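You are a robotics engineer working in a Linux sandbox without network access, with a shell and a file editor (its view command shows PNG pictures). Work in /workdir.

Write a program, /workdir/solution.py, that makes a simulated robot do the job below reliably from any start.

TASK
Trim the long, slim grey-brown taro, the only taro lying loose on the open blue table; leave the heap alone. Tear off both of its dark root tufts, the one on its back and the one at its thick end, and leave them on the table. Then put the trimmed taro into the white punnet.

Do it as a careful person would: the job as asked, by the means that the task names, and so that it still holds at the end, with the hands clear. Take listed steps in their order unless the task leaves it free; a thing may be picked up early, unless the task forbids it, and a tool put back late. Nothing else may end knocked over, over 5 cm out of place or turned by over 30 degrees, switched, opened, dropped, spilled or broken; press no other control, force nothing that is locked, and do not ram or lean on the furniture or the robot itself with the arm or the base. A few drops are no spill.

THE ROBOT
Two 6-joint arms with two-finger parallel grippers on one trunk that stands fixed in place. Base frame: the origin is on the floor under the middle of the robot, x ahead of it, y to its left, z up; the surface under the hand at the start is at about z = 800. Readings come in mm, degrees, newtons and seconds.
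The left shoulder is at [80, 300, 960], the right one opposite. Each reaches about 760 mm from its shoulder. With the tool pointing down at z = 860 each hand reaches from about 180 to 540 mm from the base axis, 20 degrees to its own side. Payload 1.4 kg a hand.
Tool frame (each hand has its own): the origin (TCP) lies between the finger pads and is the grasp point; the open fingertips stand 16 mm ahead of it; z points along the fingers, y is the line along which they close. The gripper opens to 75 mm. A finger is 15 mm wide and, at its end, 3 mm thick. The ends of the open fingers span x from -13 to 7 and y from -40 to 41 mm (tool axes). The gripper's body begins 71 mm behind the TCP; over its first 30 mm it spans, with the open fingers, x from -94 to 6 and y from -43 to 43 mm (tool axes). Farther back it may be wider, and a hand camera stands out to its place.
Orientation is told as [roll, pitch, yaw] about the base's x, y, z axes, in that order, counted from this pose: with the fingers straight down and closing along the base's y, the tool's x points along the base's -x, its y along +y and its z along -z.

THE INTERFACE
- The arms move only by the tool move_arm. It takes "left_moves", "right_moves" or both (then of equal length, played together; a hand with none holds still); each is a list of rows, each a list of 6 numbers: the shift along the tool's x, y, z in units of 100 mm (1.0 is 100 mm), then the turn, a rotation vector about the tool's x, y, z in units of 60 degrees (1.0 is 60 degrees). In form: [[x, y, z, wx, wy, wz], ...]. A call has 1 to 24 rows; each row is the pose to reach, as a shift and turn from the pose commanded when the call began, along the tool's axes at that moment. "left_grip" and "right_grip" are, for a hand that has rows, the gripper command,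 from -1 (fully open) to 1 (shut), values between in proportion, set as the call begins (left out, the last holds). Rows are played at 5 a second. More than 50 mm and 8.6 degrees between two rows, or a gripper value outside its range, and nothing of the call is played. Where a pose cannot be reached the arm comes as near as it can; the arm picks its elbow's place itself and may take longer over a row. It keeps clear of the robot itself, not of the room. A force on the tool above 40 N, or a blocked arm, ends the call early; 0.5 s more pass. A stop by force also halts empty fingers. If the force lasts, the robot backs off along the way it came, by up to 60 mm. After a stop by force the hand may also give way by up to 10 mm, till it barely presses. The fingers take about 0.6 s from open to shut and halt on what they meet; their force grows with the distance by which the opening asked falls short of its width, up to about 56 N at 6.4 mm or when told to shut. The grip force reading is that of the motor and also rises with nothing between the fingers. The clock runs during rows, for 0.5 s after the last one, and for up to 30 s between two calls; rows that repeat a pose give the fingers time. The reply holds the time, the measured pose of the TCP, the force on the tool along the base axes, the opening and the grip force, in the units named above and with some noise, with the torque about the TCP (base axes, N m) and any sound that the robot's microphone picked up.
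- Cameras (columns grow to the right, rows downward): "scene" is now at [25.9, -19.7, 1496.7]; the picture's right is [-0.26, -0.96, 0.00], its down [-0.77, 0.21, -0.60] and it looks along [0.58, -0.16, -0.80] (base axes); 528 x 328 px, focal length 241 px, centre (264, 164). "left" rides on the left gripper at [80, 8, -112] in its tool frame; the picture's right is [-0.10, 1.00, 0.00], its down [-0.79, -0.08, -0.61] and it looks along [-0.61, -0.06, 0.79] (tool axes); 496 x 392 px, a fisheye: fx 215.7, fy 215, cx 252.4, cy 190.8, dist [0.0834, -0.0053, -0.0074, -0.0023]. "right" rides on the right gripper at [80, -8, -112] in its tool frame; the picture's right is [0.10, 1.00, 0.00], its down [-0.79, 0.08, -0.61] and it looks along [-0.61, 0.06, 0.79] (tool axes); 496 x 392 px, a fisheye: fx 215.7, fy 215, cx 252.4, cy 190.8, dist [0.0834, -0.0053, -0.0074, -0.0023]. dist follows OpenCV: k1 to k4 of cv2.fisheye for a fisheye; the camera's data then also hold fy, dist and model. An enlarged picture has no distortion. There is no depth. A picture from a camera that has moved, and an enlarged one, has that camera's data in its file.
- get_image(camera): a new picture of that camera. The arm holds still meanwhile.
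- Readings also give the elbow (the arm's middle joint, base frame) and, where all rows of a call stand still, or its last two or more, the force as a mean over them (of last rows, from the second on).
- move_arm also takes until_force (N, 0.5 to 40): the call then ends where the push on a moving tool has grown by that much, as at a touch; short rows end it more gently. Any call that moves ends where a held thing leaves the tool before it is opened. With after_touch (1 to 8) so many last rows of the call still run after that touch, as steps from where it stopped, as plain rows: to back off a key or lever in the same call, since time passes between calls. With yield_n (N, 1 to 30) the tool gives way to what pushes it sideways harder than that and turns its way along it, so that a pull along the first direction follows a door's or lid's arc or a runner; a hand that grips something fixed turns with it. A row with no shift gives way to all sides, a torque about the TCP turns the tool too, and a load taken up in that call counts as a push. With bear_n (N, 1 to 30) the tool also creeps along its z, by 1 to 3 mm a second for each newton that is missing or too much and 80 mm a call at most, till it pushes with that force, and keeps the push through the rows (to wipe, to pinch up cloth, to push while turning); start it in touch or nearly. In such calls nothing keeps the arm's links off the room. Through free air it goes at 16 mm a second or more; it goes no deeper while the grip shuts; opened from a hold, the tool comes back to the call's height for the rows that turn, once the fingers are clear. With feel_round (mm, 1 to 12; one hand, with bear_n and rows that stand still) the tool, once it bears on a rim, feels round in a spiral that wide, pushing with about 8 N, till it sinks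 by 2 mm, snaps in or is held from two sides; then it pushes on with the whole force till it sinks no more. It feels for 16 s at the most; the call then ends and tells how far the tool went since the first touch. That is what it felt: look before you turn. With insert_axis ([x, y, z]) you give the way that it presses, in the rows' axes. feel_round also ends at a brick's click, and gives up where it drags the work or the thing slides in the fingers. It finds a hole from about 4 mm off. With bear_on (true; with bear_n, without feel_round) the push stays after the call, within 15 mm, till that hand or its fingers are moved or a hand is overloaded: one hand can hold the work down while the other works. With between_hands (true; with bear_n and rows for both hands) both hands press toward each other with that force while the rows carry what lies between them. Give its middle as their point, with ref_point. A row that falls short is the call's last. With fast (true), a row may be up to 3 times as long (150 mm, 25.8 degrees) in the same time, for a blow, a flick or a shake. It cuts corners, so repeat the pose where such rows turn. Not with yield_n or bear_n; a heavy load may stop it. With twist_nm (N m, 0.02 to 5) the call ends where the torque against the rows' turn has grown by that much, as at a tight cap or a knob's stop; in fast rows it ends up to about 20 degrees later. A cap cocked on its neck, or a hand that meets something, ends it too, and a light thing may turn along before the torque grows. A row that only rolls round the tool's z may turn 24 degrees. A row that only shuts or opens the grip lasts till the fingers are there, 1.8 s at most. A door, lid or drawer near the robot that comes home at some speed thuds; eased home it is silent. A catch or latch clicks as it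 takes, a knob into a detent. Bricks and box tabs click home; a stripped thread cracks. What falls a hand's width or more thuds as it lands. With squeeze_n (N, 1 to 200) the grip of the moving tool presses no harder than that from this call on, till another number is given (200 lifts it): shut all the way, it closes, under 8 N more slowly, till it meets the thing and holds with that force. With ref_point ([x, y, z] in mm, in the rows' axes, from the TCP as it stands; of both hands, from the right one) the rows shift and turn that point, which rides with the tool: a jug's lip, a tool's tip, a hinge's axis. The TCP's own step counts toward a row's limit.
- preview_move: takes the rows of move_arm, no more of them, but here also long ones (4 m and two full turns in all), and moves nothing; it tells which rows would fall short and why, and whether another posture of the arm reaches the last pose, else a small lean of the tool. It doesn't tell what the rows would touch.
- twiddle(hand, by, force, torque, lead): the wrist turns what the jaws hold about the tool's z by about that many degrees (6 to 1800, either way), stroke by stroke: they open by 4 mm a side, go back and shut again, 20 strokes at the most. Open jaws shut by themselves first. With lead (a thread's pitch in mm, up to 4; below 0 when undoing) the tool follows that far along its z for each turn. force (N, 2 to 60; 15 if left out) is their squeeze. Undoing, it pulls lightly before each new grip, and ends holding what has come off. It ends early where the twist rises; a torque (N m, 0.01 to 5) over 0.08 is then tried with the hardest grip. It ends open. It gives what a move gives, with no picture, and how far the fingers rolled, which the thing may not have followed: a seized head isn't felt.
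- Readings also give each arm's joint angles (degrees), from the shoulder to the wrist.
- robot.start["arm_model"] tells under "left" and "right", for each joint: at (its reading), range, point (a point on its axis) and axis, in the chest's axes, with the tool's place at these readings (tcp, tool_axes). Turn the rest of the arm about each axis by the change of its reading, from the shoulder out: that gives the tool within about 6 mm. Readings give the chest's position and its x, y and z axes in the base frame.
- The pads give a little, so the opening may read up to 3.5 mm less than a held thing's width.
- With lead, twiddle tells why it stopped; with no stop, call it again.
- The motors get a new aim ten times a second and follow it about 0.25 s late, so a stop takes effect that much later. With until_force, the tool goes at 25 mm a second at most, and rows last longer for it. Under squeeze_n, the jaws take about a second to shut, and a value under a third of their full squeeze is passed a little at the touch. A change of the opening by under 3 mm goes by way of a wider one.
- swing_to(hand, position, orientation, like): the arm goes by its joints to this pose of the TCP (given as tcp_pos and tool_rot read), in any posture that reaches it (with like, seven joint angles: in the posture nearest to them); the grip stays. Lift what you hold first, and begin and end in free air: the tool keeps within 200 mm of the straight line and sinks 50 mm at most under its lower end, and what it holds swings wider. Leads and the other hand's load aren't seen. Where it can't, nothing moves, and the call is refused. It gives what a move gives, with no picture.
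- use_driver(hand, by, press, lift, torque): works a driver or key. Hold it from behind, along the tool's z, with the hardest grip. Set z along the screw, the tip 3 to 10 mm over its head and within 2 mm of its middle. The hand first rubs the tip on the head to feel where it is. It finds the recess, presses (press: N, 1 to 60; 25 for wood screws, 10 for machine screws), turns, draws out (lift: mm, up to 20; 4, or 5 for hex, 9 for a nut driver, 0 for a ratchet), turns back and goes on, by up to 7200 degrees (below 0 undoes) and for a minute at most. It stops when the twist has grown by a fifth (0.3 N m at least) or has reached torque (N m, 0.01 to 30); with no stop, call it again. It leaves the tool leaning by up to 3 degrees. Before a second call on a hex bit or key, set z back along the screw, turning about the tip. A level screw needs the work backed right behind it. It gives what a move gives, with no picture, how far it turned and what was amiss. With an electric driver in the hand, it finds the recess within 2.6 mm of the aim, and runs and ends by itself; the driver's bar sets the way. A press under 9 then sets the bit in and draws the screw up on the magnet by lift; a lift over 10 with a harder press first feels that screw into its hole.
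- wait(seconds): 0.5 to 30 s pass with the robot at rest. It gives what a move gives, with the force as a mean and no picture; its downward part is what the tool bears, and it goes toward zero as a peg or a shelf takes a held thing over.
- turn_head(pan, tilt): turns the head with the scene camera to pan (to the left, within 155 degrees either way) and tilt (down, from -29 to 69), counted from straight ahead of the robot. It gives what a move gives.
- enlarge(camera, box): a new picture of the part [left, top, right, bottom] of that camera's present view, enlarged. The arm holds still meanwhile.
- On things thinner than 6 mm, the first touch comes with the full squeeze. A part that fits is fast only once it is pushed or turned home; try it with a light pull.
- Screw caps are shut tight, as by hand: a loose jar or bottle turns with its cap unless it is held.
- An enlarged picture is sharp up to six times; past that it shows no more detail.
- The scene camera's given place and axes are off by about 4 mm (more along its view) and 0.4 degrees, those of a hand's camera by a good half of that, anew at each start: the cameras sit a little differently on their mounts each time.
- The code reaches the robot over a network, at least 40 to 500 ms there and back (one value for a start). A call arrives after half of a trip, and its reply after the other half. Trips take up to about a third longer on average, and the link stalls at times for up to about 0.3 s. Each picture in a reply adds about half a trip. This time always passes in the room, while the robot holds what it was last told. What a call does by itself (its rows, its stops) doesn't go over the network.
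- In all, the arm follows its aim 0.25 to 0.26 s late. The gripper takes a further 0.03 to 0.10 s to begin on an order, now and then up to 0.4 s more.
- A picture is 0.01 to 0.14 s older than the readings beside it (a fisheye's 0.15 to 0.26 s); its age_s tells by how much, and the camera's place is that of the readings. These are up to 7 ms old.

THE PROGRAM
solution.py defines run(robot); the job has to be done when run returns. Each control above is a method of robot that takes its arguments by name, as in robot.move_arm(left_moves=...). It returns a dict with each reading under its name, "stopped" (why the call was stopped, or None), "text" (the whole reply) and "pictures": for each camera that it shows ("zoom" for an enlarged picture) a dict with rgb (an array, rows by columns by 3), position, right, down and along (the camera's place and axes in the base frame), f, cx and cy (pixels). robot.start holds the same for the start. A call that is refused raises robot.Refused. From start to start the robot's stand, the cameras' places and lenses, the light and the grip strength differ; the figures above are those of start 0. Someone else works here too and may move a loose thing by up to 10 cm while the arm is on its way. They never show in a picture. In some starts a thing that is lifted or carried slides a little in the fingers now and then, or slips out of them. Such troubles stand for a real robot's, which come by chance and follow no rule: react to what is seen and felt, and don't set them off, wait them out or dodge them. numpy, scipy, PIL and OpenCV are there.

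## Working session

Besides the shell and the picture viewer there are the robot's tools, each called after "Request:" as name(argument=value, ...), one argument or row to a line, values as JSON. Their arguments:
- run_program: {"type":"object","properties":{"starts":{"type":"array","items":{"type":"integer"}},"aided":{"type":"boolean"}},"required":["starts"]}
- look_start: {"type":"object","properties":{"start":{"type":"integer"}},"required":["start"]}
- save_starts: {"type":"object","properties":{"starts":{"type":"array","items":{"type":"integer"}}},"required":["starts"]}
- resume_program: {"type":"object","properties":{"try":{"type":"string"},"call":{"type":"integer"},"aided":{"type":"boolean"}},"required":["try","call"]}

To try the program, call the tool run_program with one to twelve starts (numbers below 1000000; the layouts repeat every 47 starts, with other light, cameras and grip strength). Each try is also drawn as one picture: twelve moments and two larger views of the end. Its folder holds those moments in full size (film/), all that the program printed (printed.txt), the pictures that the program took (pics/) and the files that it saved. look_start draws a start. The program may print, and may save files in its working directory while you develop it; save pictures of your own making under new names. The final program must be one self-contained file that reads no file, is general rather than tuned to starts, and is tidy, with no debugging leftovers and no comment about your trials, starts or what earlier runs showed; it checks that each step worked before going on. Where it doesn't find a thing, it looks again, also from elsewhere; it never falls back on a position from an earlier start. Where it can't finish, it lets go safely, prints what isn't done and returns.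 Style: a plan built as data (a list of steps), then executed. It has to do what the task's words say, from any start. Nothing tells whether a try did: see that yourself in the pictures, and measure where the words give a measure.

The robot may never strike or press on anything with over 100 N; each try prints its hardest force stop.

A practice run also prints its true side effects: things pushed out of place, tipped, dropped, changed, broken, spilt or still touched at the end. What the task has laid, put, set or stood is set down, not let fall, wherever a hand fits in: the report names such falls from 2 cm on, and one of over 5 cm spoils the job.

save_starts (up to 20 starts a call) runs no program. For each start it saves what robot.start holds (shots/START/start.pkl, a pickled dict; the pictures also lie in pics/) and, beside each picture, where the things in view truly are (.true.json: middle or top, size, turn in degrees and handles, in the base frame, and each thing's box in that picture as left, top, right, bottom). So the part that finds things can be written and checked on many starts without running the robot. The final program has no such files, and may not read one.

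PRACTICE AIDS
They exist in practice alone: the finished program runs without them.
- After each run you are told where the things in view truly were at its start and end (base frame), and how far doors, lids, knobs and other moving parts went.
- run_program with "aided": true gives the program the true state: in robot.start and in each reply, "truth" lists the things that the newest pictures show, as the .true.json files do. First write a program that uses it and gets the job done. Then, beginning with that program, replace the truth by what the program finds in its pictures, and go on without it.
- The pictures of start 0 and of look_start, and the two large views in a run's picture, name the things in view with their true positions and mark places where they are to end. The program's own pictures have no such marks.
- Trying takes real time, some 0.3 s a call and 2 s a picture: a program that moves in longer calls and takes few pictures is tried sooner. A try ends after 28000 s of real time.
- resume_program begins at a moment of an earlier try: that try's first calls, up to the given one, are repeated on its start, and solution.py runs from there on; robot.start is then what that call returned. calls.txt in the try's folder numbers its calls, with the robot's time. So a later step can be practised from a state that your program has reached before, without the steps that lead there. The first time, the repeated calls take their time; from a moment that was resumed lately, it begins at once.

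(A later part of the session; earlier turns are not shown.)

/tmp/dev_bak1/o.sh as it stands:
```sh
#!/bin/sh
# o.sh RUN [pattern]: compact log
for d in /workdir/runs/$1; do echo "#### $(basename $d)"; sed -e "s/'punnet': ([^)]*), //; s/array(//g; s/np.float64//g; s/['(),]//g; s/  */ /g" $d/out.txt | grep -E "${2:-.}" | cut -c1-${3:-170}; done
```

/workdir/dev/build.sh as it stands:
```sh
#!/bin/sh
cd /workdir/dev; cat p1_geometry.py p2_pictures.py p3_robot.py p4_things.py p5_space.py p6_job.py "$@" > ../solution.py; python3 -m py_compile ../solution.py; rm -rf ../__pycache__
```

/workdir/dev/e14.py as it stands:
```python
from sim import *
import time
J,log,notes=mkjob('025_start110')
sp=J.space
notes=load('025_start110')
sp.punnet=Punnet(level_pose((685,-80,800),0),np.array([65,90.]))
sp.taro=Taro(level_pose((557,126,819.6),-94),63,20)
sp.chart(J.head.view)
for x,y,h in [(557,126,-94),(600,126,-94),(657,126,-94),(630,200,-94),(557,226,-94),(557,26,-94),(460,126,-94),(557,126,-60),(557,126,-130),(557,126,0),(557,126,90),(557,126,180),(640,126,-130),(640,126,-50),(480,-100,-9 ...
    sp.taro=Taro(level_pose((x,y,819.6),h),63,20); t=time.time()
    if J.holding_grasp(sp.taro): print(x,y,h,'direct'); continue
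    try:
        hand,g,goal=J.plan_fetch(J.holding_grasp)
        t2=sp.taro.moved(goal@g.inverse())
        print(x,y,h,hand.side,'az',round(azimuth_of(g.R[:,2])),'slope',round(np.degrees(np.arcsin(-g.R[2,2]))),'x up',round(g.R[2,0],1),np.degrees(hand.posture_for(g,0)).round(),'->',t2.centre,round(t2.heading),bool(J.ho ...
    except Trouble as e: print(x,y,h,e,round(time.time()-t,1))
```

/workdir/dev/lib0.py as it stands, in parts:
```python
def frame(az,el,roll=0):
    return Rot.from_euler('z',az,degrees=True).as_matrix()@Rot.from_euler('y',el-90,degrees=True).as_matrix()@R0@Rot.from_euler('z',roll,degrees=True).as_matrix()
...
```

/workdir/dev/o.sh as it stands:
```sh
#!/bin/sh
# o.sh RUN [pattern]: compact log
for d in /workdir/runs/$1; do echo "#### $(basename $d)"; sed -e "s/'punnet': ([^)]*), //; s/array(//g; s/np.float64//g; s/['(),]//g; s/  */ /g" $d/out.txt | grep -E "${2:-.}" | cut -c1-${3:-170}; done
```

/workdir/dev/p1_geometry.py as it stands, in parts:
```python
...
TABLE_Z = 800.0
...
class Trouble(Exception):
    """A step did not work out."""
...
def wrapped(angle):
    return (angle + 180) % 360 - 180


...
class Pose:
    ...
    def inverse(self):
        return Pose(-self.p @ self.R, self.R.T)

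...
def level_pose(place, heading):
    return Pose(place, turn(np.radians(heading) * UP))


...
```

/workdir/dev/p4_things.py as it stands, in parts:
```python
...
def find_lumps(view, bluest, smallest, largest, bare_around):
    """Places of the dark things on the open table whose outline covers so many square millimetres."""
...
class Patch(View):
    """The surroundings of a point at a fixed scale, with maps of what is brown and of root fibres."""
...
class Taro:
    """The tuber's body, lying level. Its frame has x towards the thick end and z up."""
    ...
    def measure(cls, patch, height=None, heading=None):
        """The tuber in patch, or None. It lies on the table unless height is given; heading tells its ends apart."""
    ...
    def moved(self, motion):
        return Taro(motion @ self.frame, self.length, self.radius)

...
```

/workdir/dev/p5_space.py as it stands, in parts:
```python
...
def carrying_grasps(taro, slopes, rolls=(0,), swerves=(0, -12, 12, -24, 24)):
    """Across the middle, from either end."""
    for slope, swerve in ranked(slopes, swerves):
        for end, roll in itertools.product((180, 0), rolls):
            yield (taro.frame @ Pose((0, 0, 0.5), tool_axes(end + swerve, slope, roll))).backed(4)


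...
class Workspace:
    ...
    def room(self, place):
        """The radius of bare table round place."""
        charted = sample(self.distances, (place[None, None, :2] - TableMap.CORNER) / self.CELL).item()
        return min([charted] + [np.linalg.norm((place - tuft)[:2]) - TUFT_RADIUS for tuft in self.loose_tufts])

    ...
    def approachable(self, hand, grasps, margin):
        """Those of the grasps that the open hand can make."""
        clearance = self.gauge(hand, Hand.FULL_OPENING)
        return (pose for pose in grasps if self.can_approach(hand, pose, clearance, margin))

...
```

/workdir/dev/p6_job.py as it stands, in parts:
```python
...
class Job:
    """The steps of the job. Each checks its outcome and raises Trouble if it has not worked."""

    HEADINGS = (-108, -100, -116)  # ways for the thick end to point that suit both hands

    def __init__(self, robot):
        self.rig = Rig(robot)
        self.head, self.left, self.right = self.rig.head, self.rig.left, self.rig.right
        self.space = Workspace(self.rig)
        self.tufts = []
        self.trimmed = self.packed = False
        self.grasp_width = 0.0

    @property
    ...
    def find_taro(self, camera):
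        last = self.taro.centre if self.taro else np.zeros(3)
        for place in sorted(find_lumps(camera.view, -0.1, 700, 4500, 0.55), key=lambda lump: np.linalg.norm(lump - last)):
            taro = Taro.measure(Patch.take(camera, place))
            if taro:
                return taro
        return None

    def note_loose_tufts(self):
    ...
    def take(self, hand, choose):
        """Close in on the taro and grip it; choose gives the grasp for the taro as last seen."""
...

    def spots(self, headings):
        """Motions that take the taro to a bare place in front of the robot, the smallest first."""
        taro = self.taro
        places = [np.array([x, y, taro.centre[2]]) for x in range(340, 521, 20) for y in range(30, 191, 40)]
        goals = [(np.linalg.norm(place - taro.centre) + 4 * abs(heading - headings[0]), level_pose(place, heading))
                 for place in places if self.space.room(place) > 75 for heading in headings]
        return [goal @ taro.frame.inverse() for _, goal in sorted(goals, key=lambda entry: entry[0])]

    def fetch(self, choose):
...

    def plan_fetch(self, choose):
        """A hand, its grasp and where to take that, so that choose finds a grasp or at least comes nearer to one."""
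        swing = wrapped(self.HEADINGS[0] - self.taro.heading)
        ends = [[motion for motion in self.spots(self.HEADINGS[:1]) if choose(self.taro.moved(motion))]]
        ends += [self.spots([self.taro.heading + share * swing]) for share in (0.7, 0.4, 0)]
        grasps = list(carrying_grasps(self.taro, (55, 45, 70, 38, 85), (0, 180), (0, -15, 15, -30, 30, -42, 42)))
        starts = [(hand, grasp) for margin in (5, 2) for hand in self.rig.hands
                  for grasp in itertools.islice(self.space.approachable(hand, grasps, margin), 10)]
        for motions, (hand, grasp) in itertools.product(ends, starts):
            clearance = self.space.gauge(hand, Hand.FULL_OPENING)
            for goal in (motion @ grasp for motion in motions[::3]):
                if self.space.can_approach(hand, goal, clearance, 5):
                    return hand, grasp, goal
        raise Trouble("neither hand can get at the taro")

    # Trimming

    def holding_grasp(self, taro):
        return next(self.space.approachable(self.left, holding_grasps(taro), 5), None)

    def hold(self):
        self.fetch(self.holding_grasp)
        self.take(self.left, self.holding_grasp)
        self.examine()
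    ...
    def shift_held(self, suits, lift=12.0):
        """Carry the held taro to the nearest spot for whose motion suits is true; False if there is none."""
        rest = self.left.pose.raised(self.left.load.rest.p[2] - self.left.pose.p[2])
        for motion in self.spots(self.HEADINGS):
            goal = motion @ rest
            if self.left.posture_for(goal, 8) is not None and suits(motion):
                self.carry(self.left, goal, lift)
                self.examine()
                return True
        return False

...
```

```bash
cd /workdir/dev; python3 - <<'E'
def sub(p,a,b):
    s=open(p).read(); assert s.count(a)==1,(p,a,s.count(a)); open(p,'w').write(s.replace(a,b))
p='p6_job.py'
s=open(p).read(); i=s.index('    def plan_fetch'); j=s.index('    # Trimming')
s=s[:i]+'''    def plan_fetch(self, choose):
        """A hand, its grasp and where to take that, so that choose finds a grasp or at least comes nearer to one."""
        grasps = list(carrying_grasps(self.taro, (55, 45, 70, 38), (0, 180), (0, -15, 15, -30, 30, -42, 42)))
        swing = wrapped(self.HEADINGS[0] - self.taro.heading)
        for share in (1, 0.7, 0.4, 0):
            motions = self.spots([self.taro.heading + share * swing], self.HANDY_PLACE)[:12]
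            motions = [motion for motion in motions if share < 1 or choose(self.taro.moved(motion))]
            for margin, hand in itertools.product((5, 2), self.rig.hands):
                for grasp in itertools.islice(self.space.approachable(hand, grasps, margin), 8):
                    for goal in self.space.approachable(hand, (motion @ grasp for motion in motions), 5):
                        return hand, grasp, goal
        raise Trouble("neither hand can get at the taro")

'''+s[j:]
open(p,'w').write(s)
sub(p,'''    def spots(self, headings):
        """Motions that take the taro to a bare place in front of the robot, the smallest first."""
        taro = self.taro
        places = [np.array([x, y, taro.centre[2]]) for x in range(340, 521, 20) for y in range(30, 191, 40)]
        goals = [(np.linalg.norm(place - taro.centre) + 4 * abs(heading - headings[0]), level_pose(place, heading))
                 for place in places if self.space.room(place) > 75 for heading in headings]
        return [goal @ taro.frame.inverse() for _, goal in sorted(goals, key=lambda entry: entry[0])]
''','''    def spots(self, headings, near):
        """Motions that take the taro to a bare place in front of the robot, those ending near that point first."""
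        places = [np.array([x, y, self.taro.centre[2]]) for x in range(340, 521, 20) for y in range(30, 191, 40)]
        goals = [(np.linalg.norm(place - near) + 4 * abs(heading - headings[0]), level_pose(place, heading))
                 for place in places if self.space.room(place) > 75 for heading in headings]
        return [goal @ self.taro.frame.inverse() for _, goal in sorted(goals, key=lambda entry: entry[0])]
''')
sub(p,'for motion in self.spots(self.HEADINGS):','for motion in self.spots(self.HEADINGS, self.taro.centre):')
sub(p,'''that suit both hands
''','''that suit both hands
    HANDY_PLACE = np.array([420.0, 100.0, TABLE_Z])
''')
sub(p,'''        last = self.taro.centre if self.taro else np.zeros(3)
        for place in sorted(find_lumps(camera.view, -0.1, 700, 4500, 0.55), key=lambda lump: np.linalg.norm(lump - last)):
            taro = Taro.measure(Patch.take(camera, place))
            if taro:
                return taro
        return None
''','''        """The tuber on the open table; once it has been seen, only one near that place will do."""
        last = self.taro.centre if self.taro else self.HANDY_PLACE
        places = find_lumps(camera.view, -0.1, 700, 4500, 0.55)
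        for distance, place in sorted((np.linalg.norm(place - last), tuple(place)) for place in places):
            if distance < 350 or not self.taro:
                heading = self.taro.heading if self.taro and distance < 15 else None
                taro = Taro.measure(Patch.take(camera, np.array(place)), heading=heading)
                if taro:
                    return taro
        return None
''')
E
python3 e14.py; ./build.sh dbg.py
```

```text
557 126 -94 direct
600 126 -94 left az -79 slope 55 x up 0.6 [  5.  65.  54.  50.  56. 109.] -> [480.  110.  819.6] -108 True 0.8 s
657 126 -94 left az -64 slope 38 x up -0.8 [  8.  67.  46.  31.  49. -42.] -> [480.  110.  819.6] -108 True 1.6 s
630 200 -94 left az -64 slope 45 x up -0.7 [  2.  61.  53.  40.  51. -53.] -> [480.  110.  819.6] -108 True 1.6 s
557 226 -94 direct
557 26 -94 direct
460 126 -94 direct
557 126 -60 left az -60 slope 55 x up -0.6 [ 15.  47.  78.  29.  66. -40.] -> [480.  110.  819.6] -108 True 0.4 s
557 126 -130 left az 50 slope 55 x up -0.6 [ 26.  59.  54.  58. 124.  73.] -> [480.  150.  819.6] -108 True 0.5 s
557 126 0 left az 0 slope 55 x up -0.6 [ 22.  43.  86.  18. 102.  18.] -> [480.  110.  819.6] -108 True 0.5 s
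557 126 90 left az -90 slope 55 x up 0.6 [ 5. 62. 59. 56. 55. 96.] -> [500.  190.  819.6] -108 True 0.7 s
557 126 180 left az 0 slope 55 x up -0.6 [ 22.  43.  86.  18. 102.  18.] -> [480.  150.  819.6] -108 True 0.5 s
640 126 -130 left az 35 slope 38 x up -0.8 [ 26.  65.  50.  33. 133.  47.] -> [480.  110.  819.6] -108 True 1.4 s
640 126 -50 left az -50 slope 45 x up -0.7 [ 11.  58.  61.  22.  64. -29.] -> [480.  110.  819.6] -108 True 0.5 s
480 -100 -94 direct
600 60 -94 left az -79 slope 38 x up -0.8 [ 15.  63.  54.  35.  45. -52.] -> [480.  110.  819.6] -108 True 1.0 s
```

Request:
run_program(
  starts=[116,117,118,119,120,121,122,123,124,125,126,157],
)

```text
start 116: the program ran to its end; ended at 168 s after 161 calls; force stops 0; side effects: none; picture: runs/026_start116/film.png
truly, at the start (base frame, mm): slim grey stray taro middle [557.0, 126.0, 817.0], turned -90.0 degrees; punnet middle [685.0, -80.0, 827.0], turned -90.0 degrees; right work glove middle [520.0, -396.0, 804.0], turned -94.0 degrees; top root tuft middle [558.0, 124.0, 845.0], turned -90.0 degrees; side root tuft middle [569.0, 91.0, 823.0], turned -90.0 degrees; mud cake middle [623.0, 513.0, 804.0], turned -80.0 degrees; left work glove middle [704.0, -395.0, 804.0], turned -87.0 degrees; mud cake middle [517.0, 644.0, 805.0], turned -105.0 degrees
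truly, at the end (base frame, mm): slim grey stray taro middle [695.0, -77.0, 821.0], turned -168.0 degrees; punnet middle [685.0, -80.0, 827.0], turned -90.0 degrees; right work glove middle [520.0, -396.0, 804.0], turned -94.0 degrees; top root tuft middle [450.0, -63.0, 807.0], turned -110.0 degrees; side root tuft middle [537.0, -90.0, 806.0], turned 78.0 degrees; mud cake middle [623.0, 513.0, 804.0], turned -80.0 degrees; left work glove middle [704.0, -395.0, 804.0], turned -87.0 degrees; mud cake middle [517.0, 644.0, 805.0], turned -105.0 degrees; scrubbing brush middle [847.0, 341.0, 842.0], turned -15.0 degrees
truly, parts that move: kitchen scale tare button slides from 0 (shut) to 2 (open) mm: -0 at the start, -0 to -0 on the way, -0 at the end
The trimmed taro is in the punnet; tufts seen on the table: 2 of 2.

start 117: the program ran to its end; ended at 186 s after 143 calls; force stops 0; side effects: none; picture: runs/026_start117/film.png
truly, at the start (base frame, mm): slim grey stray taro middle [507.0, 76.0, 817.0], turned -90.0 degrees; punnet middle [635.0, -130.0, 827.0], turned -90.0 degrees; right work glove middle [470.0, -446.0, 804.0], turned -94.0 degrees; top root tuft middle [508.0, 74.0, 845.0], turned -90.0 degrees; mud cake middle [573.0, 463.0, 804.0], turned -80.0 degrees; side root tuft middle [519.0, 41.0, 823.0], turned -90.0 degrees; left work glove middle [654.0, -445.0, 804.0], turned -87.0 degrees; mud cake middle [467.0, 594.0, 805.0], turned -105.0 degrees; scrubbing brush middle [797.0, 291.0, 842.0], turned -15.0 degrees; hand brush middle [820.0, -410.0, 839.0], turned -86.0 degrees
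truly, at the end (base frame, mm): slim grey stray taro middle [648.0, -129.0, 821.0], turned -171.0 degrees; punnet middle [635.0, -130.0, 827.0], turned -90.0 degrees; right work glove middle [470.0, -446.0, 804.0], turned -94.0 degrees; side root tuft middle [472.0, -86.0, 806.0], turned 147.0 degrees; top root tuft middle [391.0, -72.0, 807.0], turned -88.0 degrees; mud cake middle [573.0, 463.0, 804.0], turned -80.0 degrees; left work glove middle [654.0, -445.0, 804.0], turned -87.0 degrees; mud cake middle [467.0, 594.0, 805.0], turned -105.0 degrees; scrubbing brush middle [797.0, 291.0, 842.0], turned -15.0 degrees; hand brush middle [820.0, -410.0, 839.0], turned -86.0 degrees
truly, parts that move: kitchen scale tare button slides from 0 (shut) to 2 (open) mm: -0 at the start, -0 to -0 on the way, -0 at the end
The trimmed taro is in the punnet; tufts seen on the table: 2 of 2.

start 118: the program ran to its end; ended at 171 s after 153 calls; force stops 0; side effects: none; picture: runs/026_start118/film.png
truly, at the start (base frame, mm): slim grey stray taro middle [507.0, 126.0, 817.0], turned -90.0 degrees; punnet middle [635.0, -80.0, 827.0], turned -90.0 degrees; right work glove middle [470.0, -396.0, 804.0], turned -94.0 degrees; top root tuft middle [508.0, 124.0, 845.0], turned -90.0 degrees; side root tuft middle [519.0, 91.0, 823.0], turned -90.0 degrees; left work glove middle [654.0, -395.0, 804.0], turned -87.0 degrees; mud cake middle [573.0, 513.0, 804.0], turned -80.0 degrees; mud cake middle [467.0, 644.0, 805.0], turned -105.0 degrees; scrubbing brush middle [797.0, 341.0, 842.0], turned -15.0 degrees; hand brush middle [820.0, -360.0, 839.0], turned -86.0 degrees
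truly, at the end (base frame, mm): slim grey stray taro middle [647.0, -79.0, 821.0], turned -174.0 degrees; punnet middle [635.0, -80.0, 827.0], turned -90.0 degrees; right work glove middle [470.0, -396.0, 804.0], turned -94.0 degrees; top root tuft middle [416.0, -30.0, 807.0], turned -113.0 degrees; mud cake middle [573.0, 513.0, 804.0], turned -80.0 degrees; side root tuft middle [496.0, -41.0, 806.0], turned 76.0 degrees; left work glove middle [654.0, -395.0, 804.0], turned -87.0 degrees; mud cake middle [467.0, 644.0, 805.0], turned -105.0 degrees; scrubbing brush middle [797.0, 341.0, 842.0], turned -15.0 degrees; hand brush middle [820.0, -360.0, 839.0], turned -86.0 degrees
truly, parts that move: kitchen scale tare button slides from 0 (shut) to 2 (open) mm: -0 at the start, -0 to -0 on the way, -0 at the end
The trimmed taro is in the punnet; tufts seen on the table: 2 of 2.

start 119: the program ran to its end; ended at 233 s after 149 calls; force stops 0; side effects: none; picture: runs/026_start119/film.png
truly, at the start (base frame, mm): slim grey stray taro middle [457.0, 76.0, 817.0], turned -90.0 degrees; punnet middle [585.0, -130.0, 827.0], turned -90.0 degrees; right work glove middle [420.0, -446.0, 804.0], turned -94.0 degrees; mud cake middle [523.0, 463.0, 804.0], turned -80.0 degrees; top root tuft middle [458.0, 74.0, 845.0], turned -90.0 degrees; left work glove middle [604.0, -445.0, 804.0], turned -87.0 degrees; side root tuft middle [469.0, 41.0, 823.0], turned -90.0 degrees; mud cake middle [417.0, 594.0, 805.0], turned -105.0 degrees; scrubbing brush middle [747.0, 291.0, 842.0], turned -15.0 degrees; hand brush middle [770.0, -410.0, 839.0], turned -86.0 degrees; muddy taro middle [804.0, 480.0, 818.0], turned -50.0 degrees
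truly, at the end (base frame, mm): slim grey stray taro middle [604.0, -124.0, 821.0], turned -167.0 degrees; punnet middle [587.0, -130.0, 827.0], turned -90.0 degrees; right work glove middle [420.0, -446.0, 804.0], turned -94.0 degrees; side root tuft middle [438.0, -97.0, 806.0], turned 146.0 degrees; mud cake middle [523.0, 463.0, 804.0], turned -80.0 degrees; top root tuft middle [361.0, -82.0, 807.0], turned -84.0 degrees; left work glove middle [604.0, -445.0, 804.0], turned -87.0 degrees; mud cake middle [417.0, 594.0, 805.0], turned -105.0 degrees; scrubbing brush middle [747.0, 291.0, 842.0], turned -15.0 degrees; hand brush middle [770.0, -410.0, 839.0], turned -86.0 degrees; muddy taro middle [804.0, 480.0, 818.0], turned -50.0 degrees
truly, parts that move: kitchen scale tare button slides from 0 (shut) to 2 (open) mm: -0 at the start, -0 to -0 on the way, -0 at the end
The trimmed taro is in the punnet; tufts seen on the table: 2 of 2.

start 120: the program ran to its end; ended at 180 s after 153 calls; force stops 0; side effects: none; picture: runs/026_start120/film.png
truly, at the start (base frame, mm): slim grey stray taro middle [507.0, 176.0, 817.0], turned -90.0 degrees; punnet middle [635.0, -30.0, 827.0], turned -90.0 degrees; right work glove middle [470.0, -346.0, 804.0], turned -94.0 degrees; top root tuft middle [508.0, 174.0, 845.0], turned -90.0 degrees; side root tuft middle [519.0, 141.0, 823.0], turned -90.0 degrees; left work glove middle [654.0, -345.0, 804.0], turned -87.0 degrees; mud cake middle [573.0, 563.0, 804.0], turned -80.0 degrees; mud cake middle [467.0, 694.0, 805.0], turned -105.0 degrees; scrubbing brush middle [797.0, 391.0, 842.0], turned -15.0 degrees; hand brush middle [820.0, -310.0, 839.0], turned -86.0 degrees
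truly, at the end (base frame, mm): slim grey stray taro middle [648.0, -28.0, 821.0], turned -164.0 degrees; punnet middle [635.0, -30.0, 827.0], turned -90.0 degrees; right work glove middle [470.0, -346.0, 804.0], turned -94.0 degrees; left work glove middle [654.0, -345.0, 804.0], turned -87.0 degrees; top root tuft middle [408.0, -12.0, 807.0], turned -103.0 degrees; side root tuft middle [475.0, 6.0, 809.0], turned -174.0 degrees; mud cake middle [573.0, 563.0, 804.0], turned -80.0 degrees; mud cake middle [467.0, 694.0, 805.0], turned -105.0 degrees; scrubbing brush middle [797.0, 391.0, 842.0], turned -15.0 degrees; hand brush middle [820.0, -310.0, 839.0], turned -86.0 degrees
truly, parts that move: kitchen scale tare button slides from 0 (shut) to 2 (open) mm: -0 at the start, -0 to -0 on the way, -0 at the end
The trimmed taro is in the punnet; tufts seen on the table: 2 of 2.

start 121: the program ran to its end; ended at 163 s after 143 calls; force stops 0; side effects: none; picture: runs/026_start121/film.png
truly, at the start (base frame, mm): slim grey stray taro middle [457.0, 126.0, 817.0], turned -90.0 degrees; punnet middle [585.0, -80.0, 827.0], turned -90.0 degrees; right work glove middle [420.0, -396.0, 804.0], turned -94.0 degrees; top root tuft middle [458.0, 124.0, 845.0], turned -90.0 degrees; side root tuft middle [469.0, 91.0, 823.0], turned -90.0 degrees; left work glove middle [604.0, -395.0, 804.0], turned -87.0 degrees; mud cake middle [523.0, 513.0, 804.0], turned -80.0 degrees; scrubbing brush middle [747.0, 341.0, 842.0], turned -15.0 degrees; mud cake middle [417.0, 644.0, 805.0], turned -105.0 degrees; hand brush middle [770.0, -360.0, 839.0], turned -86.0 degrees
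truly, at the end (base frame, mm): slim grey stray taro middle [602.0, -75.0, 821.0], turned -166.0 degrees; punnet middle [588.0, -78.0, 827.0], turned -90.0 degrees; right work glove middle [420.0, -396.0, 804.0], turned -94.0 degrees; left work glove middle [604.0, -395.0, 804.0], turned -87.0 degrees; mud cake middle [523.0, 513.0, 804.0], turned -80.0 degrees; side root tuft middle [446.0, -41.0, 806.0], turned 101.0 degrees; top root tuft middle [358.0, -20.0, 807.0], turned -103.0 degrees; scrubbing brush middle [747.0, 341.0, 842.0], turned -15.0 degrees; mud cake middle [417.0, 644.0, 805.0], turned -105.0 degrees; hand brush middle [770.0, -360.0, 839.0], turned -86.0 degrees
truly, parts that move: kitchen scale tare button slides from 0 (shut) to 2 (open) mm: -0 at the start, -0 to -0 on the way, -0 at the end
The trimmed taro is in the punnet; tufts seen on the table: 2 of 2.

start 122: the program ran to its end; ended at 302 s after 210 calls; force stops 0; side effects: none; picture: runs/026_start122/film.png
truly, at the start (base frame, mm): slim grey stray taro middle [557.0, 126.0, 817.0], turned -90.0 degrees; punnet middle [685.0, -80.0, 827.0], turned -90.0 degrees; right work glove middle [520.0, -396.0, 804.0], turned -94.0 degrees; top root tuft middle [558.0, 124.0, 845.0], turned -90.0 degrees; side root tuft middle [569.0, 91.0, 823.0], turned -90.0 degrees; mud cake middle [623.0, 513.0, 804.0], turned -80.0 degrees; left work glove middle [704.0, -395.0, 804.0], turned -87.0 degrees; mud cake middle [517.0, 644.0, 805.0], turned -105.0 degrees; scrubbing brush middle [847.0, 341.0, 842.0], turned -15.0 degrees
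truly, at the end (base frame, mm): slim grey stray taro middle [706.0, -76.0, 821.0], turned -165.0 degrees; punnet middle [685.0, -80.0, 827.0], turned -90.0 degrees; right work glove middle [520.0, -396.0, 804.0], turned -94.0 degrees; side root tuft middle [519.0, -96.0, 806.0], turned 159.0 degrees; top root tuft middle [461.0, -72.0, 807.0], turned -99.0 degrees; mud cake middle [623.0, 513.0, 804.0], turned -80.0 degrees; left work glove middle [704.0, -395.0, 804.0], turned -87.0 degrees; mud cake middle [517.0, 644.0, 805.0], turned -105.0 degrees; scrubbing brush middle [847.0, 341.0, 842.0], turned -15.0 degrees
truly, parts that move: kitchen scale tare button slides from 0 (shut) to 2 (open) mm: -0 at the start, -0 to -0 on the way, -0 at the end
Could not tear off the end tuft: the right hand is held up.
The trimmed taro is in the punnet; tufts seen on the table: 2 of 2.

start 123: the program ran to its end; ended at 214 s after 192 calls; force stops 0; side effects: none; picture: runs/026_start123/film.png
truly, at the start (base frame, mm): slim grey stray taro middle [507.0, 76.0, 817.0], turned -90.0 degrees; punnet middle [635.0, -130.0, 827.0], turned -90.0 degrees; right work glove middle [470.0, -446.0, 804.0], turned -94.0 degrees; mud cake middle [573.0, 463.0, 804.0], turned -80.0 degrees; top root tuft middle [508.0, 74.0, 845.0], turned -90.0 degrees; side root tuft middle [519.0, 41.0, 823.0], turned -90.0 degrees; left work glove middle [654.0, -445.0, 804.0], turned -87.0 degrees; mud cake middle [467.0, 594.0, 805.0], turned -105.0 degrees; scrubbing brush middle [797.0, 291.0, 842.0], turned -15.0 degrees; hand brush middle [820.0, -410.0, 839.0], turned -86.0 degrees
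truly, at the end (base frame, mm): slim grey stray taro middle [652.0, -130.0, 821.0], turned -170.0 degrees; punnet middle [635.0, -130.0, 827.0], turned -90.0 degrees; right work glove middle [470.0, -446.0, 804.0], turned -94.0 degrees; top root tuft middle [411.0, -81.0, 807.0], turned -106.0 degrees; mud cake middle [573.0, 463.0, 804.0], turned -80.0 degrees; side root tuft middle [511.0, -74.0, 806.0], turned 118.0 degrees; left work glove middle [654.0, -445.0, 804.0], turned -87.0 degrees; mud cake middle [467.0, 594.0, 805.0], turned -105.0 degrees; scrubbing brush middle [797.0, 291.0, 842.0], turned -15.0 degrees
truly, parts that move: kitchen scale tare button slides from 0 (shut) to 2 (open) mm: -0 at the start, -0 to -0 on the way, -0 at the end
Could not tear off the back tuft: the right hand is held up.
The trimmed taro is in the punnet; tufts seen on the table: 2 of 2.

start 124: the program ran to its end; ended at 191 s after 151 calls; force stops 0; side effects: none; picture: runs/026_start124/film.png
truly, at the start (base frame, mm): slim grey stray taro middle [457.0, 76.0, 817.0], turned -90.0 degrees; punnet middle [585.0, -130.0, 827.0], turned -90.0 degrees; right work glove middle [420.0, -446.0, 804.0], turned -94.0 degrees; mud cake middle [523.0, 463.0, 804.0], turned -80.0 degrees; top root tuft middle [458.0, 74.0, 845.0], turned -90.0 degrees; left work glove middle [604.0, -445.0, 804.0], turned -87.0 degrees; side root tuft middle [469.0, 41.0, 823.0], turned -90.0 degrees; mud cake middle [417.0, 594.0, 805.0], turned -105.0 degrees; scrubbing brush middle [747.0, 291.0, 842.0], turned -15.0 degrees; hand brush middle [770.0, -410.0, 839.0], turned -86.0 degrees; muddy taro middle [804.0, 480.0, 818.0], turned -50.0 degrees
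truly, at the end (base frame, mm): slim grey stray taro middle [601.0, -128.0, 821.0], turned -168.0 degrees; punnet middle [585.0, -130.0, 827.0], turned -90.0 degrees; right work glove middle [420.0, -446.0, 804.0], turned -94.0 degrees; mud cake middle [523.0, 463.0, 804.0], turned -80.0 degrees; top root tuft middle [331.0, -83.0, 809.0], turned -105.0 degrees; side root tuft middle [425.0, -72.0, 806.0], turned 137.0 degrees; left work glove middle [604.0, -445.0, 804.0], turned -87.0 degrees; mud cake middle [417.0, 594.0, 805.0], turned -105.0 degrees; scrubbing brush middle [747.0, 291.0, 842.0], turned -15.0 degrees; hand brush middle [770.0, -410.0, 839.0], turned -86.0 degrees; muddy taro middle [804.0, 480.0, 818.0], turned -50.0 degrees
truly, parts that move: kitchen scale tare button slides from 0 (shut) to 2 (open) mm: -0 at the start, -0 to -0 on the way, -0 at the end
The trimmed taro is in the punnet; tufts seen on the table: 2 of 2.

start 125: the program ran to its end; ended at 176 s after 142 calls; force stops 0; side effects: none; picture: runs/026_start125/film.png
truly, at the start (base frame, mm): slim grey stray taro middle [507.0, 176.0, 817.0], turned -90.0 degrees; punnet middle [635.0, -30.0, 827.0], turned -90.0 degrees; right work glove middle [470.0, -346.0, 804.0], turned -94.0 degrees; top root tuft middle [508.0, 174.0, 845.0], turned -90.0 degrees; side root tuft middle [519.0, 141.0, 823.0], turned -90.0 degrees; left work glove middle [654.0, -345.0, 804.0], turned -87.0 degrees; mud cake middle [573.0, 563.0, 804.0], turned -80.0 degrees; scrubbing brush middle [797.0, 391.0, 842.0], turned -15.0 degrees; mud cake middle [467.0, 694.0, 805.0], turned -105.0 degrees; hand brush middle [820.0, -310.0, 839.0], turned -86.0 degrees
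truly, at the end (base frame, mm): slim grey stray taro middle [648.0, -27.0, 821.0], turned -159.0 degrees; punnet middle [635.0, -30.0, 827.0], turned -90.0 degrees; right work glove middle [470.0, -346.0, 804.0], turned -94.0 degrees; left work glove middle [654.0, -345.0, 804.0], turned -87.0 degrees; top root tuft middle [413.0, -15.0, 807.0], turned -97.0 degrees; side root tuft middle [509.0, 0.0, 806.0], turned 135.0 degrees; mud cake middle [573.0, 563.0, 804.0], turned -80.0 degrees; scrubbing brush middle [797.0, 391.0, 842.0], turned -15.0 degrees; mud cake middle [467.0, 694.0, 805.0], turned -105.0 degrees; hand brush middle [820.0, -310.0, 839.0], turned -86.0 degrees
truly, parts that move: kitchen scale tare button slides from 0 (shut) to 2 (open) mm: -0 at the start, -0 to -0 on the way, -0 at the end
The trimmed taro is in the punnet; tufts seen on the table: 2 of 2.

start 126: the program ran to its end; ended at 154 s after 139 calls; force stops 0; side effects: none; picture: runs/026_start126/film.png
truly, at the start (base frame, mm): slim grey stray taro middle [457.0, 126.0, 817.0], turned -90.0 degrees; punnet middle [585.0, -80.0, 827.0], turned -90.0 degrees; right work glove middle [420.0, -396.0, 804.0], turned -94.0 degrees; top root tuft middle [458.0, 124.0, 845.0], turned -90.0 degrees; side root tuft middle [469.0, 91.0, 823.0], turned -90.0 degrees; left work glove middle [604.0, -395.0, 804.0], turned -87.0 degrees; mud cake middle [523.0, 513.0, 804.0], turned -80.0 degrees; scrubbing brush middle [747.0, 341.0, 842.0], turned -15.0 degrees; mud cake middle [417.0, 644.0, 805.0], turned -105.0 degrees; hand brush middle [770.0, -360.0, 839.0], turned -86.0 degrees
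truly, at the end (base frame, mm): slim grey stray taro middle [603.0, -72.0, 821.0], turned -164.0 degrees; punnet middle [586.0, -80.0, 827.0], turned -90.0 degrees; right work glove middle [420.0, -396.0, 804.0], turned -94.0 degrees; left work glove middle [604.0, -395.0, 804.0], turned -87.0 degrees; side root tuft middle [441.0, -76.0, 809.0], turned -124.0 degrees; mud cake middle [523.0, 513.0, 804.0], turned -80.0 degrees; top root tuft middle [369.0, -44.0, 807.0], turned -71.0 degrees; mud cake middle [417.0, 644.0, 805.0], turned -105.0 degrees; scrubbing brush middle [747.0, 341.0, 842.0], turned -15.0 degrees; hand brush middle [770.0, -360.0, 839.0], turned -86.0 degrees
truly, parts that move: kitchen scale tare button slides from 0 (shut) to 2 (open) mm: -0 at the start, -0 to -0 on the way, -0 at the end
The trimmed taro is in the punnet; tufts seen on the table: 2 of 2.

start 157: the program ran to its end; ended at 211 s after 149 calls; force stops 0; side effects: none; picture: runs/026_start157/film.png
truly, at the start (base frame, mm): slim grey stray taro middle [557.0, 126.0, 817.0], turned -90.0 degrees; punnet middle [685.0, -80.0, 827.0], turned -90.0 degrees; right work glove middle [520.0, -396.0, 804.0], turned -94.0 degrees; top root tuft middle [558.0, 124.0, 845.0], turned -90.0 degrees; side root tuft middle [569.0, 91.0, 823.0], turned -90.0 degrees; mud cake middle [623.0, 513.0, 804.0], turned -80.0 degrees; left work glove middle [704.0, -395.0, 804.0], turned -87.0 degrees; mud cake middle [517.0, 644.0, 805.0], turned -105.0 degrees; scrubbing brush middle [847.0, 341.0, 842.0], turned -15.0 degrees
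truly, at the end (base frame, mm): slim grey stray taro middle [700.0, -78.0, 821.0], turned -165.0 degrees; punnet middle [685.0, -80.0, 827.0], turned -90.0 degrees; right work glove middle [520.0, -396.0, 804.0], turned -94.0 degrees; side root tuft middle [455.0, -111.0, 815.0], turned -160.0 degrees; top root tuft middle [467.0, -52.0, 807.0], turned -96.0 degrees; mud cake middle [623.0, 513.0, 804.0], turned -80.0 degrees; left work glove middle [704.0, -395.0, 804.0], turned -87.0 degrees; mud cake middle [517.0, 644.0, 805.0], turned -105.0 degrees; scrubbing brush middle [847.0, 341.0, 842.0], turned -15.0 degrees
truly, parts that move: kitchen scale tare button slides from 0 (shut) to 2 (open) mm: -0 at the start, -0 to -0 on the way, -0 at the end
The trimmed taro is in the punnet; tufts seen on the table: 2 of 2.
```

```bash
cd /workdir; dev/o.sh '026_*' 'pop|thud|FAIL|grip 0|pinch|carry|>>|grip 5|placing|grip 45' 110 | sed -e 's/right /r /; s/left /l /' | awk '/####/{printf "\n%s",$0;next}{printf " |%s",$0}' | sed -e 's/  */ /g; s/The trimmed.*//' | cut -c1-1150
```

```text
#### 026_start116 | [34] l grip 0 -> 35.7 [543.9 126.9 822.3] [-86.6 56.1] | [37] carry l [501.1 119.7 822.3] [-94.2 56.1] | [47] pinch [498.4 103.6 847.4] [80.7 27. ] 0 | [58] r grip 0 -> 21.8 [499.5 103.5 847.1] [80.3 27. ] | [61] pop | [68] r grip 45 -> 44.5 [438.7 -61.4 823.4] [60.1 50.5] | [74] carry l [463.4 80.1 822.3] [-106.6 54.8] | [86] pinch [466.2 24.8 821.5] [101.5 40. ] 0 | [105] pop | [105] r grip 0 -> 20.7 [466.6 25.2 821.4] [101.3 39.9] | [113] r grip 45 -> 44.5 [ 499. -101.8 823.3] [59.7 50.2] | [136] r grip 0 -> 36.4 [444.7 69.9 821.9] [65.9 44.9] | [137] placing [675. -79.6 826.4] [11.8 39.9] [668.3 -81. 800. ] | [142] r LOOK FAILED [672.3 -80.3 887.1] | [149] r grip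 54 -> 54.4 [672.5 -79.9 822.3] [12. 40.1] |>> 
#### 026_start117 | [34] l grip 0 -> 35.6 [503. 86.5 823.6] [-92.8 56.1] | [37] pinch [500.2 71.8 847.6] [83.7 27. ] 0 | [46] pop | [46] r grip 0 -> 19.7 [502.6 73.5 849.3] [83.3 26.7] | [55] r grip 45 -> 45.6 [397.2 -60. 821.8] [60.5 50.3] | [60] carry l [442.7 78.3 823.6] [-105.4 56.2] | [69] pinch [447.3 25.2 821.7] [104. 40.] 0 | [84] pop | [84] r grip 0 -> 20.5 [446.1 24.5 822.1] [104.3 40.2] | [92] r grip 45 -> 45.6 [ 457.3 -101. 821.8] [60.2 50.4] | [121] r grip 0 -> 35.9 [426.1 69.8 822.9] [69.5 44.8] | [122] placing [ 635.5 -124.2 826.4] [ 9.1 44.8] [ 628.4 -125.3 800. ] | [132] r grip 54 -> 53.7 [ 634. -124.5 825.9] [ 9. 44.7] |>> 
#### 026_start118 | [37] l grip 0 -> 36.1 [505. 120.1 824.4] [-93.2 56. ] | [40] pinch [502.3 106.3 846.8] [82.3 26.9] 0 | [56] r grip 0 -> 20.9 [503. 106.8 847.2] [82.1 26.9] | [58] pop | [65] r grip 45 -> 45.2 [418.6 -40.8 822.5] [60.2 50.3] | [70] carry l [464.1 117.5 824.4] [-117.1 55.6] | [78] pinch [463.8 64.9 821.2] [97.5 40. ] 0 | [95] pop | [95] r grip 0 -> 19.4 [463.2 63.5 820.3] [97.5 40.2] | [103] r grip 45 -> 45.2 [478.1 -61.3 822.3] [60. 50.3] | [126] r grip 0 -> 36.5 [447.1 109.4 822.9] [62.3 45.2] | [127] placing [641. -86.3 826.1] [12.3 45.2] [633.9 -87.9 800. ] | [132] r LOOK FAILED [638.3 -85.9 886.6] | [141] r grip 54 -> 54.7 [639.3 -87. 824.8] [12.2 45.4] |>> 
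#### 026_start119 | [32] l grip 0 -> 35.5 [453.3 76.4 823.1] [-93.1 55.8] | [35] pinch [450.3 62.2 847.5] [83.1 27. ] 0 | [47] r grip 0 -> 21.5 [452.5 63. 847.7] [82.3 26.7] | [52] pop | [58] r grip 45 -> 45.1 [358.3 -80.8 822.8] [60. 50.3] | [64] carry l [443.8 77.5 823.1] [-113.3 56.8] | [75] pinch [439.4 23.2 821.6] [95. 40.] 0 | [94] pop | [94] r grip 0 -> 20.4 [437.5 23. 821.8] [95.2 40. ] | [102] r grip 45 -> 45.5 [ 416.9 -121.3 822.3] [59.9 50.4] | [127] r grip 0 -> 36.6 [434.7 66.1 821.7] [63.9 45.4] | [128] placing [ 589.1 -134.7 826.6] [ 9.4 45.4] [ 582. -135.9 800. ] | [139] r grip 55 -> 54.8 [ 591.3 -134. 831. ] [ 9.5 44.4] |>> 
#### 026_start120 | [35] l grip 0 -> 35.9 [506.3 181.7 823.9] [-91.8 56.1] | [38] pinch [505. 168. 845.6] [84.1 27. ] 0 | [48] pop | [48] r grip 0 -> 20.3 [505.2 168.9 846.4] [83.7 26.7] | [57] r grip 45 -> 45.2 [418.4 -0.8 823.3] [60.1 50.2] | [62] carry l [423.3 159.2 823.9] [-106.2 56.1] | [71] pinch [430.7 105.1 820.5] [107.4 40. ] 0 | [93] pop | [93] r grip 0 -> 19.1 [429.9 104. 819.1] [107.6 39.9] | [101] r grip 45 -> 45.2 [478.1 -21.4 821.2] [60.3 50.5] | [128] r grip 0 -> 36.3 [405.5 147.9 821.2] [71.1 45.1] | [129] placing [641.8 -24.4 826.2] [17.4 45.1] [635. -26.5 800. ] | [142] r grip 54 -> 54.2 [640.2 -25. 827.6] [17.4 45.3] |>> 
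#### 026_start121 | [35] l grip 0 -> 35.5 [454.3 135.6 824.2] [-92.4 55.9] | [38] pinch [451.3 120.1 848.1] [84.2 27. ] 0 | [47] pop | [47] r grip 0 -> 19.7 [451.7 121.6 848.4] [84.1 26.6] | [56] r grip 45 -> 44.6 [357.8 -21.2 822.6] [60.2 50.6] | [61] carry l [402.9 118. 824.2] [-105.8 55.9] | [69] pinch [405.9 64.4 823. ] [103.4 40. ] 0 | [88] pop | [88] r grip 0 -> 20.6 [406. 65.4 822.9] [103.4 40. ] | [96] r grip 45 -> 44.4 [418. -60.3 821.9] [60.1 50.4] | [119] r grip 0 -> 35.5 [387. 110.7 823.6] [68.5 45.2] | [120] placing [590.1 -75.9 826.5] [15. 45.2] [583.2 -77.8 800. ] | [125] r LOOK FAILED [586.3 -77.5 884.6] | [131] r grip 54 -> 53.3 [589.5 -75.6 822.8] [15. 45.6] |>> 
#### 026_start122 | [32] l grip 0 -> 34.9 [554. 136.6 822. ] [-93.2 56.3] | [35] carry l [503.4 118.9 822. ] [-106.3 56.3] | [44] pinch [495.5 103.8 848.9] [70.6 27. ] 0 | [54] r grip 0 -> 21.6 [496.6 104.3 849.3] [70.2 26.7] | [61] pop | [67] r grip 45 -> 45.0 [457.8 -59.9 823.9] [59.9 50.1] | [73] pinch [504.1 59.2 825. ] [103.5 40. ] 0 |>> Could not tear off the end tuft: the r hand is held up. | [101] l grip 57 -> 56.9 [501.3 114.9 821.8] [-106.9 55.1] | [129] l grip 0 -> 34.9 [492.8 116.3 823. ] [-110.8 56.1] | [132] pinch [489.3 61.2 824.9] [94.2 40. ] 0 | [144] r grip 0 -> 20.5 [489.8 61.7 823.9] [94. 40.1] | [145] pop | [152] r grip 45 -> 45.4 [ 497.9 -119.8 822.9] [60.3 50.1] | [184] r grip 0 -> 34.9 [487.1 104.7 823.2] [69.9 45.1] | [185] placing [692.5 -76.4 827.1] [11.5 40.1] [685.8 -77.8 800. ] | [190] r LOOK FAILED [685.7 -77.5 883. ] | [199] r grip 53 -> 52.9 [692.4 -75.8 826.9] [11.6 39.7] |>> 
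#### 026_start123 | [26] l grip 0 -> 35.4 [510.4 81.8 820.7] [-92.8 55.9] | [29] pinch [507. 68.7 847.7] [82.9 26.9] 0 |>> Could not tear off the back tuft: the r hand is held up. | [50] l grip 57 -> 57.5 [510.3 81. 820.1] [-92.8 55.9] | [76] l grip 0 -> 36.0 [511.8 81.4 826.3] [-92.2 56. ] | [79] pinch [508.9 67.8 847.6] [82.9 27. ] 0 | [89] pop | [89] r grip 0 -> 19.2 [511.4 68.2 848.3] [82.2 26.9] | [98] r grip 45 -> 45.1 [418.1 -81.3 823.8] [59.7 50.1] | [103] carry l [462.3 77.7 826.3] [-105.5 56.1] | [112] pinch [465.2 23.2 821.3] [103.9 40. ] 0 | [133] pop | [133] r grip 0 -> 20.7 [464.5 22.5 822.5] [103.7 40. ] | [141] r grip 45 -> 44.7 [ 499.1 -101.6 822.4] [59.9 50.3] | [169] r grip 0 -> 36.6 [455.6 65.5 821.9] [74.3 45.2] | [170] placing [ 649.1 -128.5 826.7] [ 8.3 45.2] [ 642. -129.5 800. ] | [175] r LOOK FAILED [ 646.3 -128.8 886.6] | [182] r grip 55 -> 54.6 [ 647.4 -128.9 823.9] [ 8.2 45.5] |>> 
#### 026_start124 | [30] l grip 0 -> 35.6 [461.4 71.7 821.7] [-92.9 56.1] | [33] pinch [458.6 58.3 847.1] [83.3 27. ] 0 | [47] pop | [47] r grip 0 -> 19.4 [457.7 58.6 846.5] [83.5 27.1] | [56] r grip 45 -> 45.0 [358.7 -81.2 822.9] [60.3 50.5] | [61] carry l [444.2 78. 821.7] [-114.1 56.2] | [68] pinch [442.6 24.6 822.1] [95.2 40. ] 0 | [85] pop | [85] r grip 0 -> 20.5 [442.6 24.5 822.6] [95.2 40. ] | [93] r grip 45 -> 44.6 [ 417.7 -100. 822.5] [59.8 50.3] | [122] r grip 0 -> 36.4 [442.2 67.6 824.1] [65.7 44.8] | [123] placing [ 595.4 -137.9 826.5] [ 8.9 44.8] [ 588.3 -139. 800. ] | [128] r LOOK FAILED [ 592.6 -139.9 887.5] | [139] r grip 54 -> 54.4 [ 596.5 -137.7 829.4] [ 8.9 44.2] |>> 
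#### 026_start125 | [32] l grip 0 -> 35.4 [504.4 187.5 825.2] [-92.9 56. ] | [35] pinch [502.2 172.7 848.3] [84.9 27. ] 0 | [45] r grip 0 -> 22.3 [502.7 173.1 846.8] [84.3 27. ] | [46] pop | [53] r grip 45 -> 44.9 [418.5 -1.4 823.1] [60. 50.1] | [59] carry l [423.3 159. 825.2] [-107.3 56.1] | [67] pinch [429.4 104.7 824.5] [103.1 40. ] 0 | [83] pop | [83] r grip 0 -> 20.2 [429.2 104.5 822. ] [102.9 40. ] | [91] r grip 45 -> 45.5 [478.4 -20.9 822.5] [59.8 50.2] | [119] r grip 0 -> 36.5 [418.4 146.3 821.2] [73.5 44.9] | [120] placing [638.9 -20.7 826.6] [17.9 44.9] [632.1 -22.9 800. ] | [132] r grip 54 -> 54.5 [637.7 -21. 823.6] [17.7 45.2] |>> 
#### 026_start126 | [34] l grip 0 -> 36.1 [468.6 140.9 824.5] [-92.1 56. ] | [37] pinch [466.9 126.9 847.4] [84.8 27. ] 0 | [45] r grip 0 -> 21.7 [468.1 126.6 847.8] [84.4 26.8] | [49] pop | [55] r grip 45 -> 44.5 [378.5 -21.7 822.1] [60.1 50.4] | [60] carry l [423.3 118.4 824.5] [-108.3 55.8] | [70] pinch [431.3 65.7 821.7] [105.1 40. ] 0 | [82] pop | [82] r grip 0 -> 18.6 [431.7 65.4 822.1] [106.2 40.1] | [90] r grip 45 -> 45.6 [437.6 -62.1 821.7] [60. 50.3] | [114] r grip 0 -> 36.5 [408.1 110. 821.9] [67.9 45.2] | [115] placing [601.6 -66.7 826.2] [15.4 45.2] [594.7 -68.6 800. ] | [127] r grip 54 -> 54.3 [602.5 -66.4 826.5] [15.3 44.8] |>> 
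#### 026_start157 | [35] l grip 0 -> 35.9 [549. 130.8 823.1] [-91.4 56. ] | [38] pinch [546.4 116.9 846.8] [84.3 27. ] 0 | [53] r grip 0 -> 21.7 [548.3 116.7 846.5] [83.7 26.7] | [57] pop | [63] r grip 45 -> 45.0 [460. -41.4 822.8] [59.6 50.2] | [69] carry l [463. 78.2 823.1] [-104.1 56.7] | [78] pinch [471.2 24.8 822.7] [102.7 40. ] 0 | [90] pop | [90] r grip 0 -> 19.1 [471.4 23.8 821.7] [102.8 40.2] | [98] r grip 45 -> 44.8 [ 438.2 -121.6 822. ] [60. 50.2] | [128] r grip 0 -> 37.0 [461.8 66.7 821.7] [74.1 45.2] | [129] placing [680.5 -76.1 826.8] [11.9 40.2] [673.8 -77.5 800. ] | [138] r grip 55 -> 55.0 [677.9 -77.3 822.5] [11.9 40.7] |>> 
```

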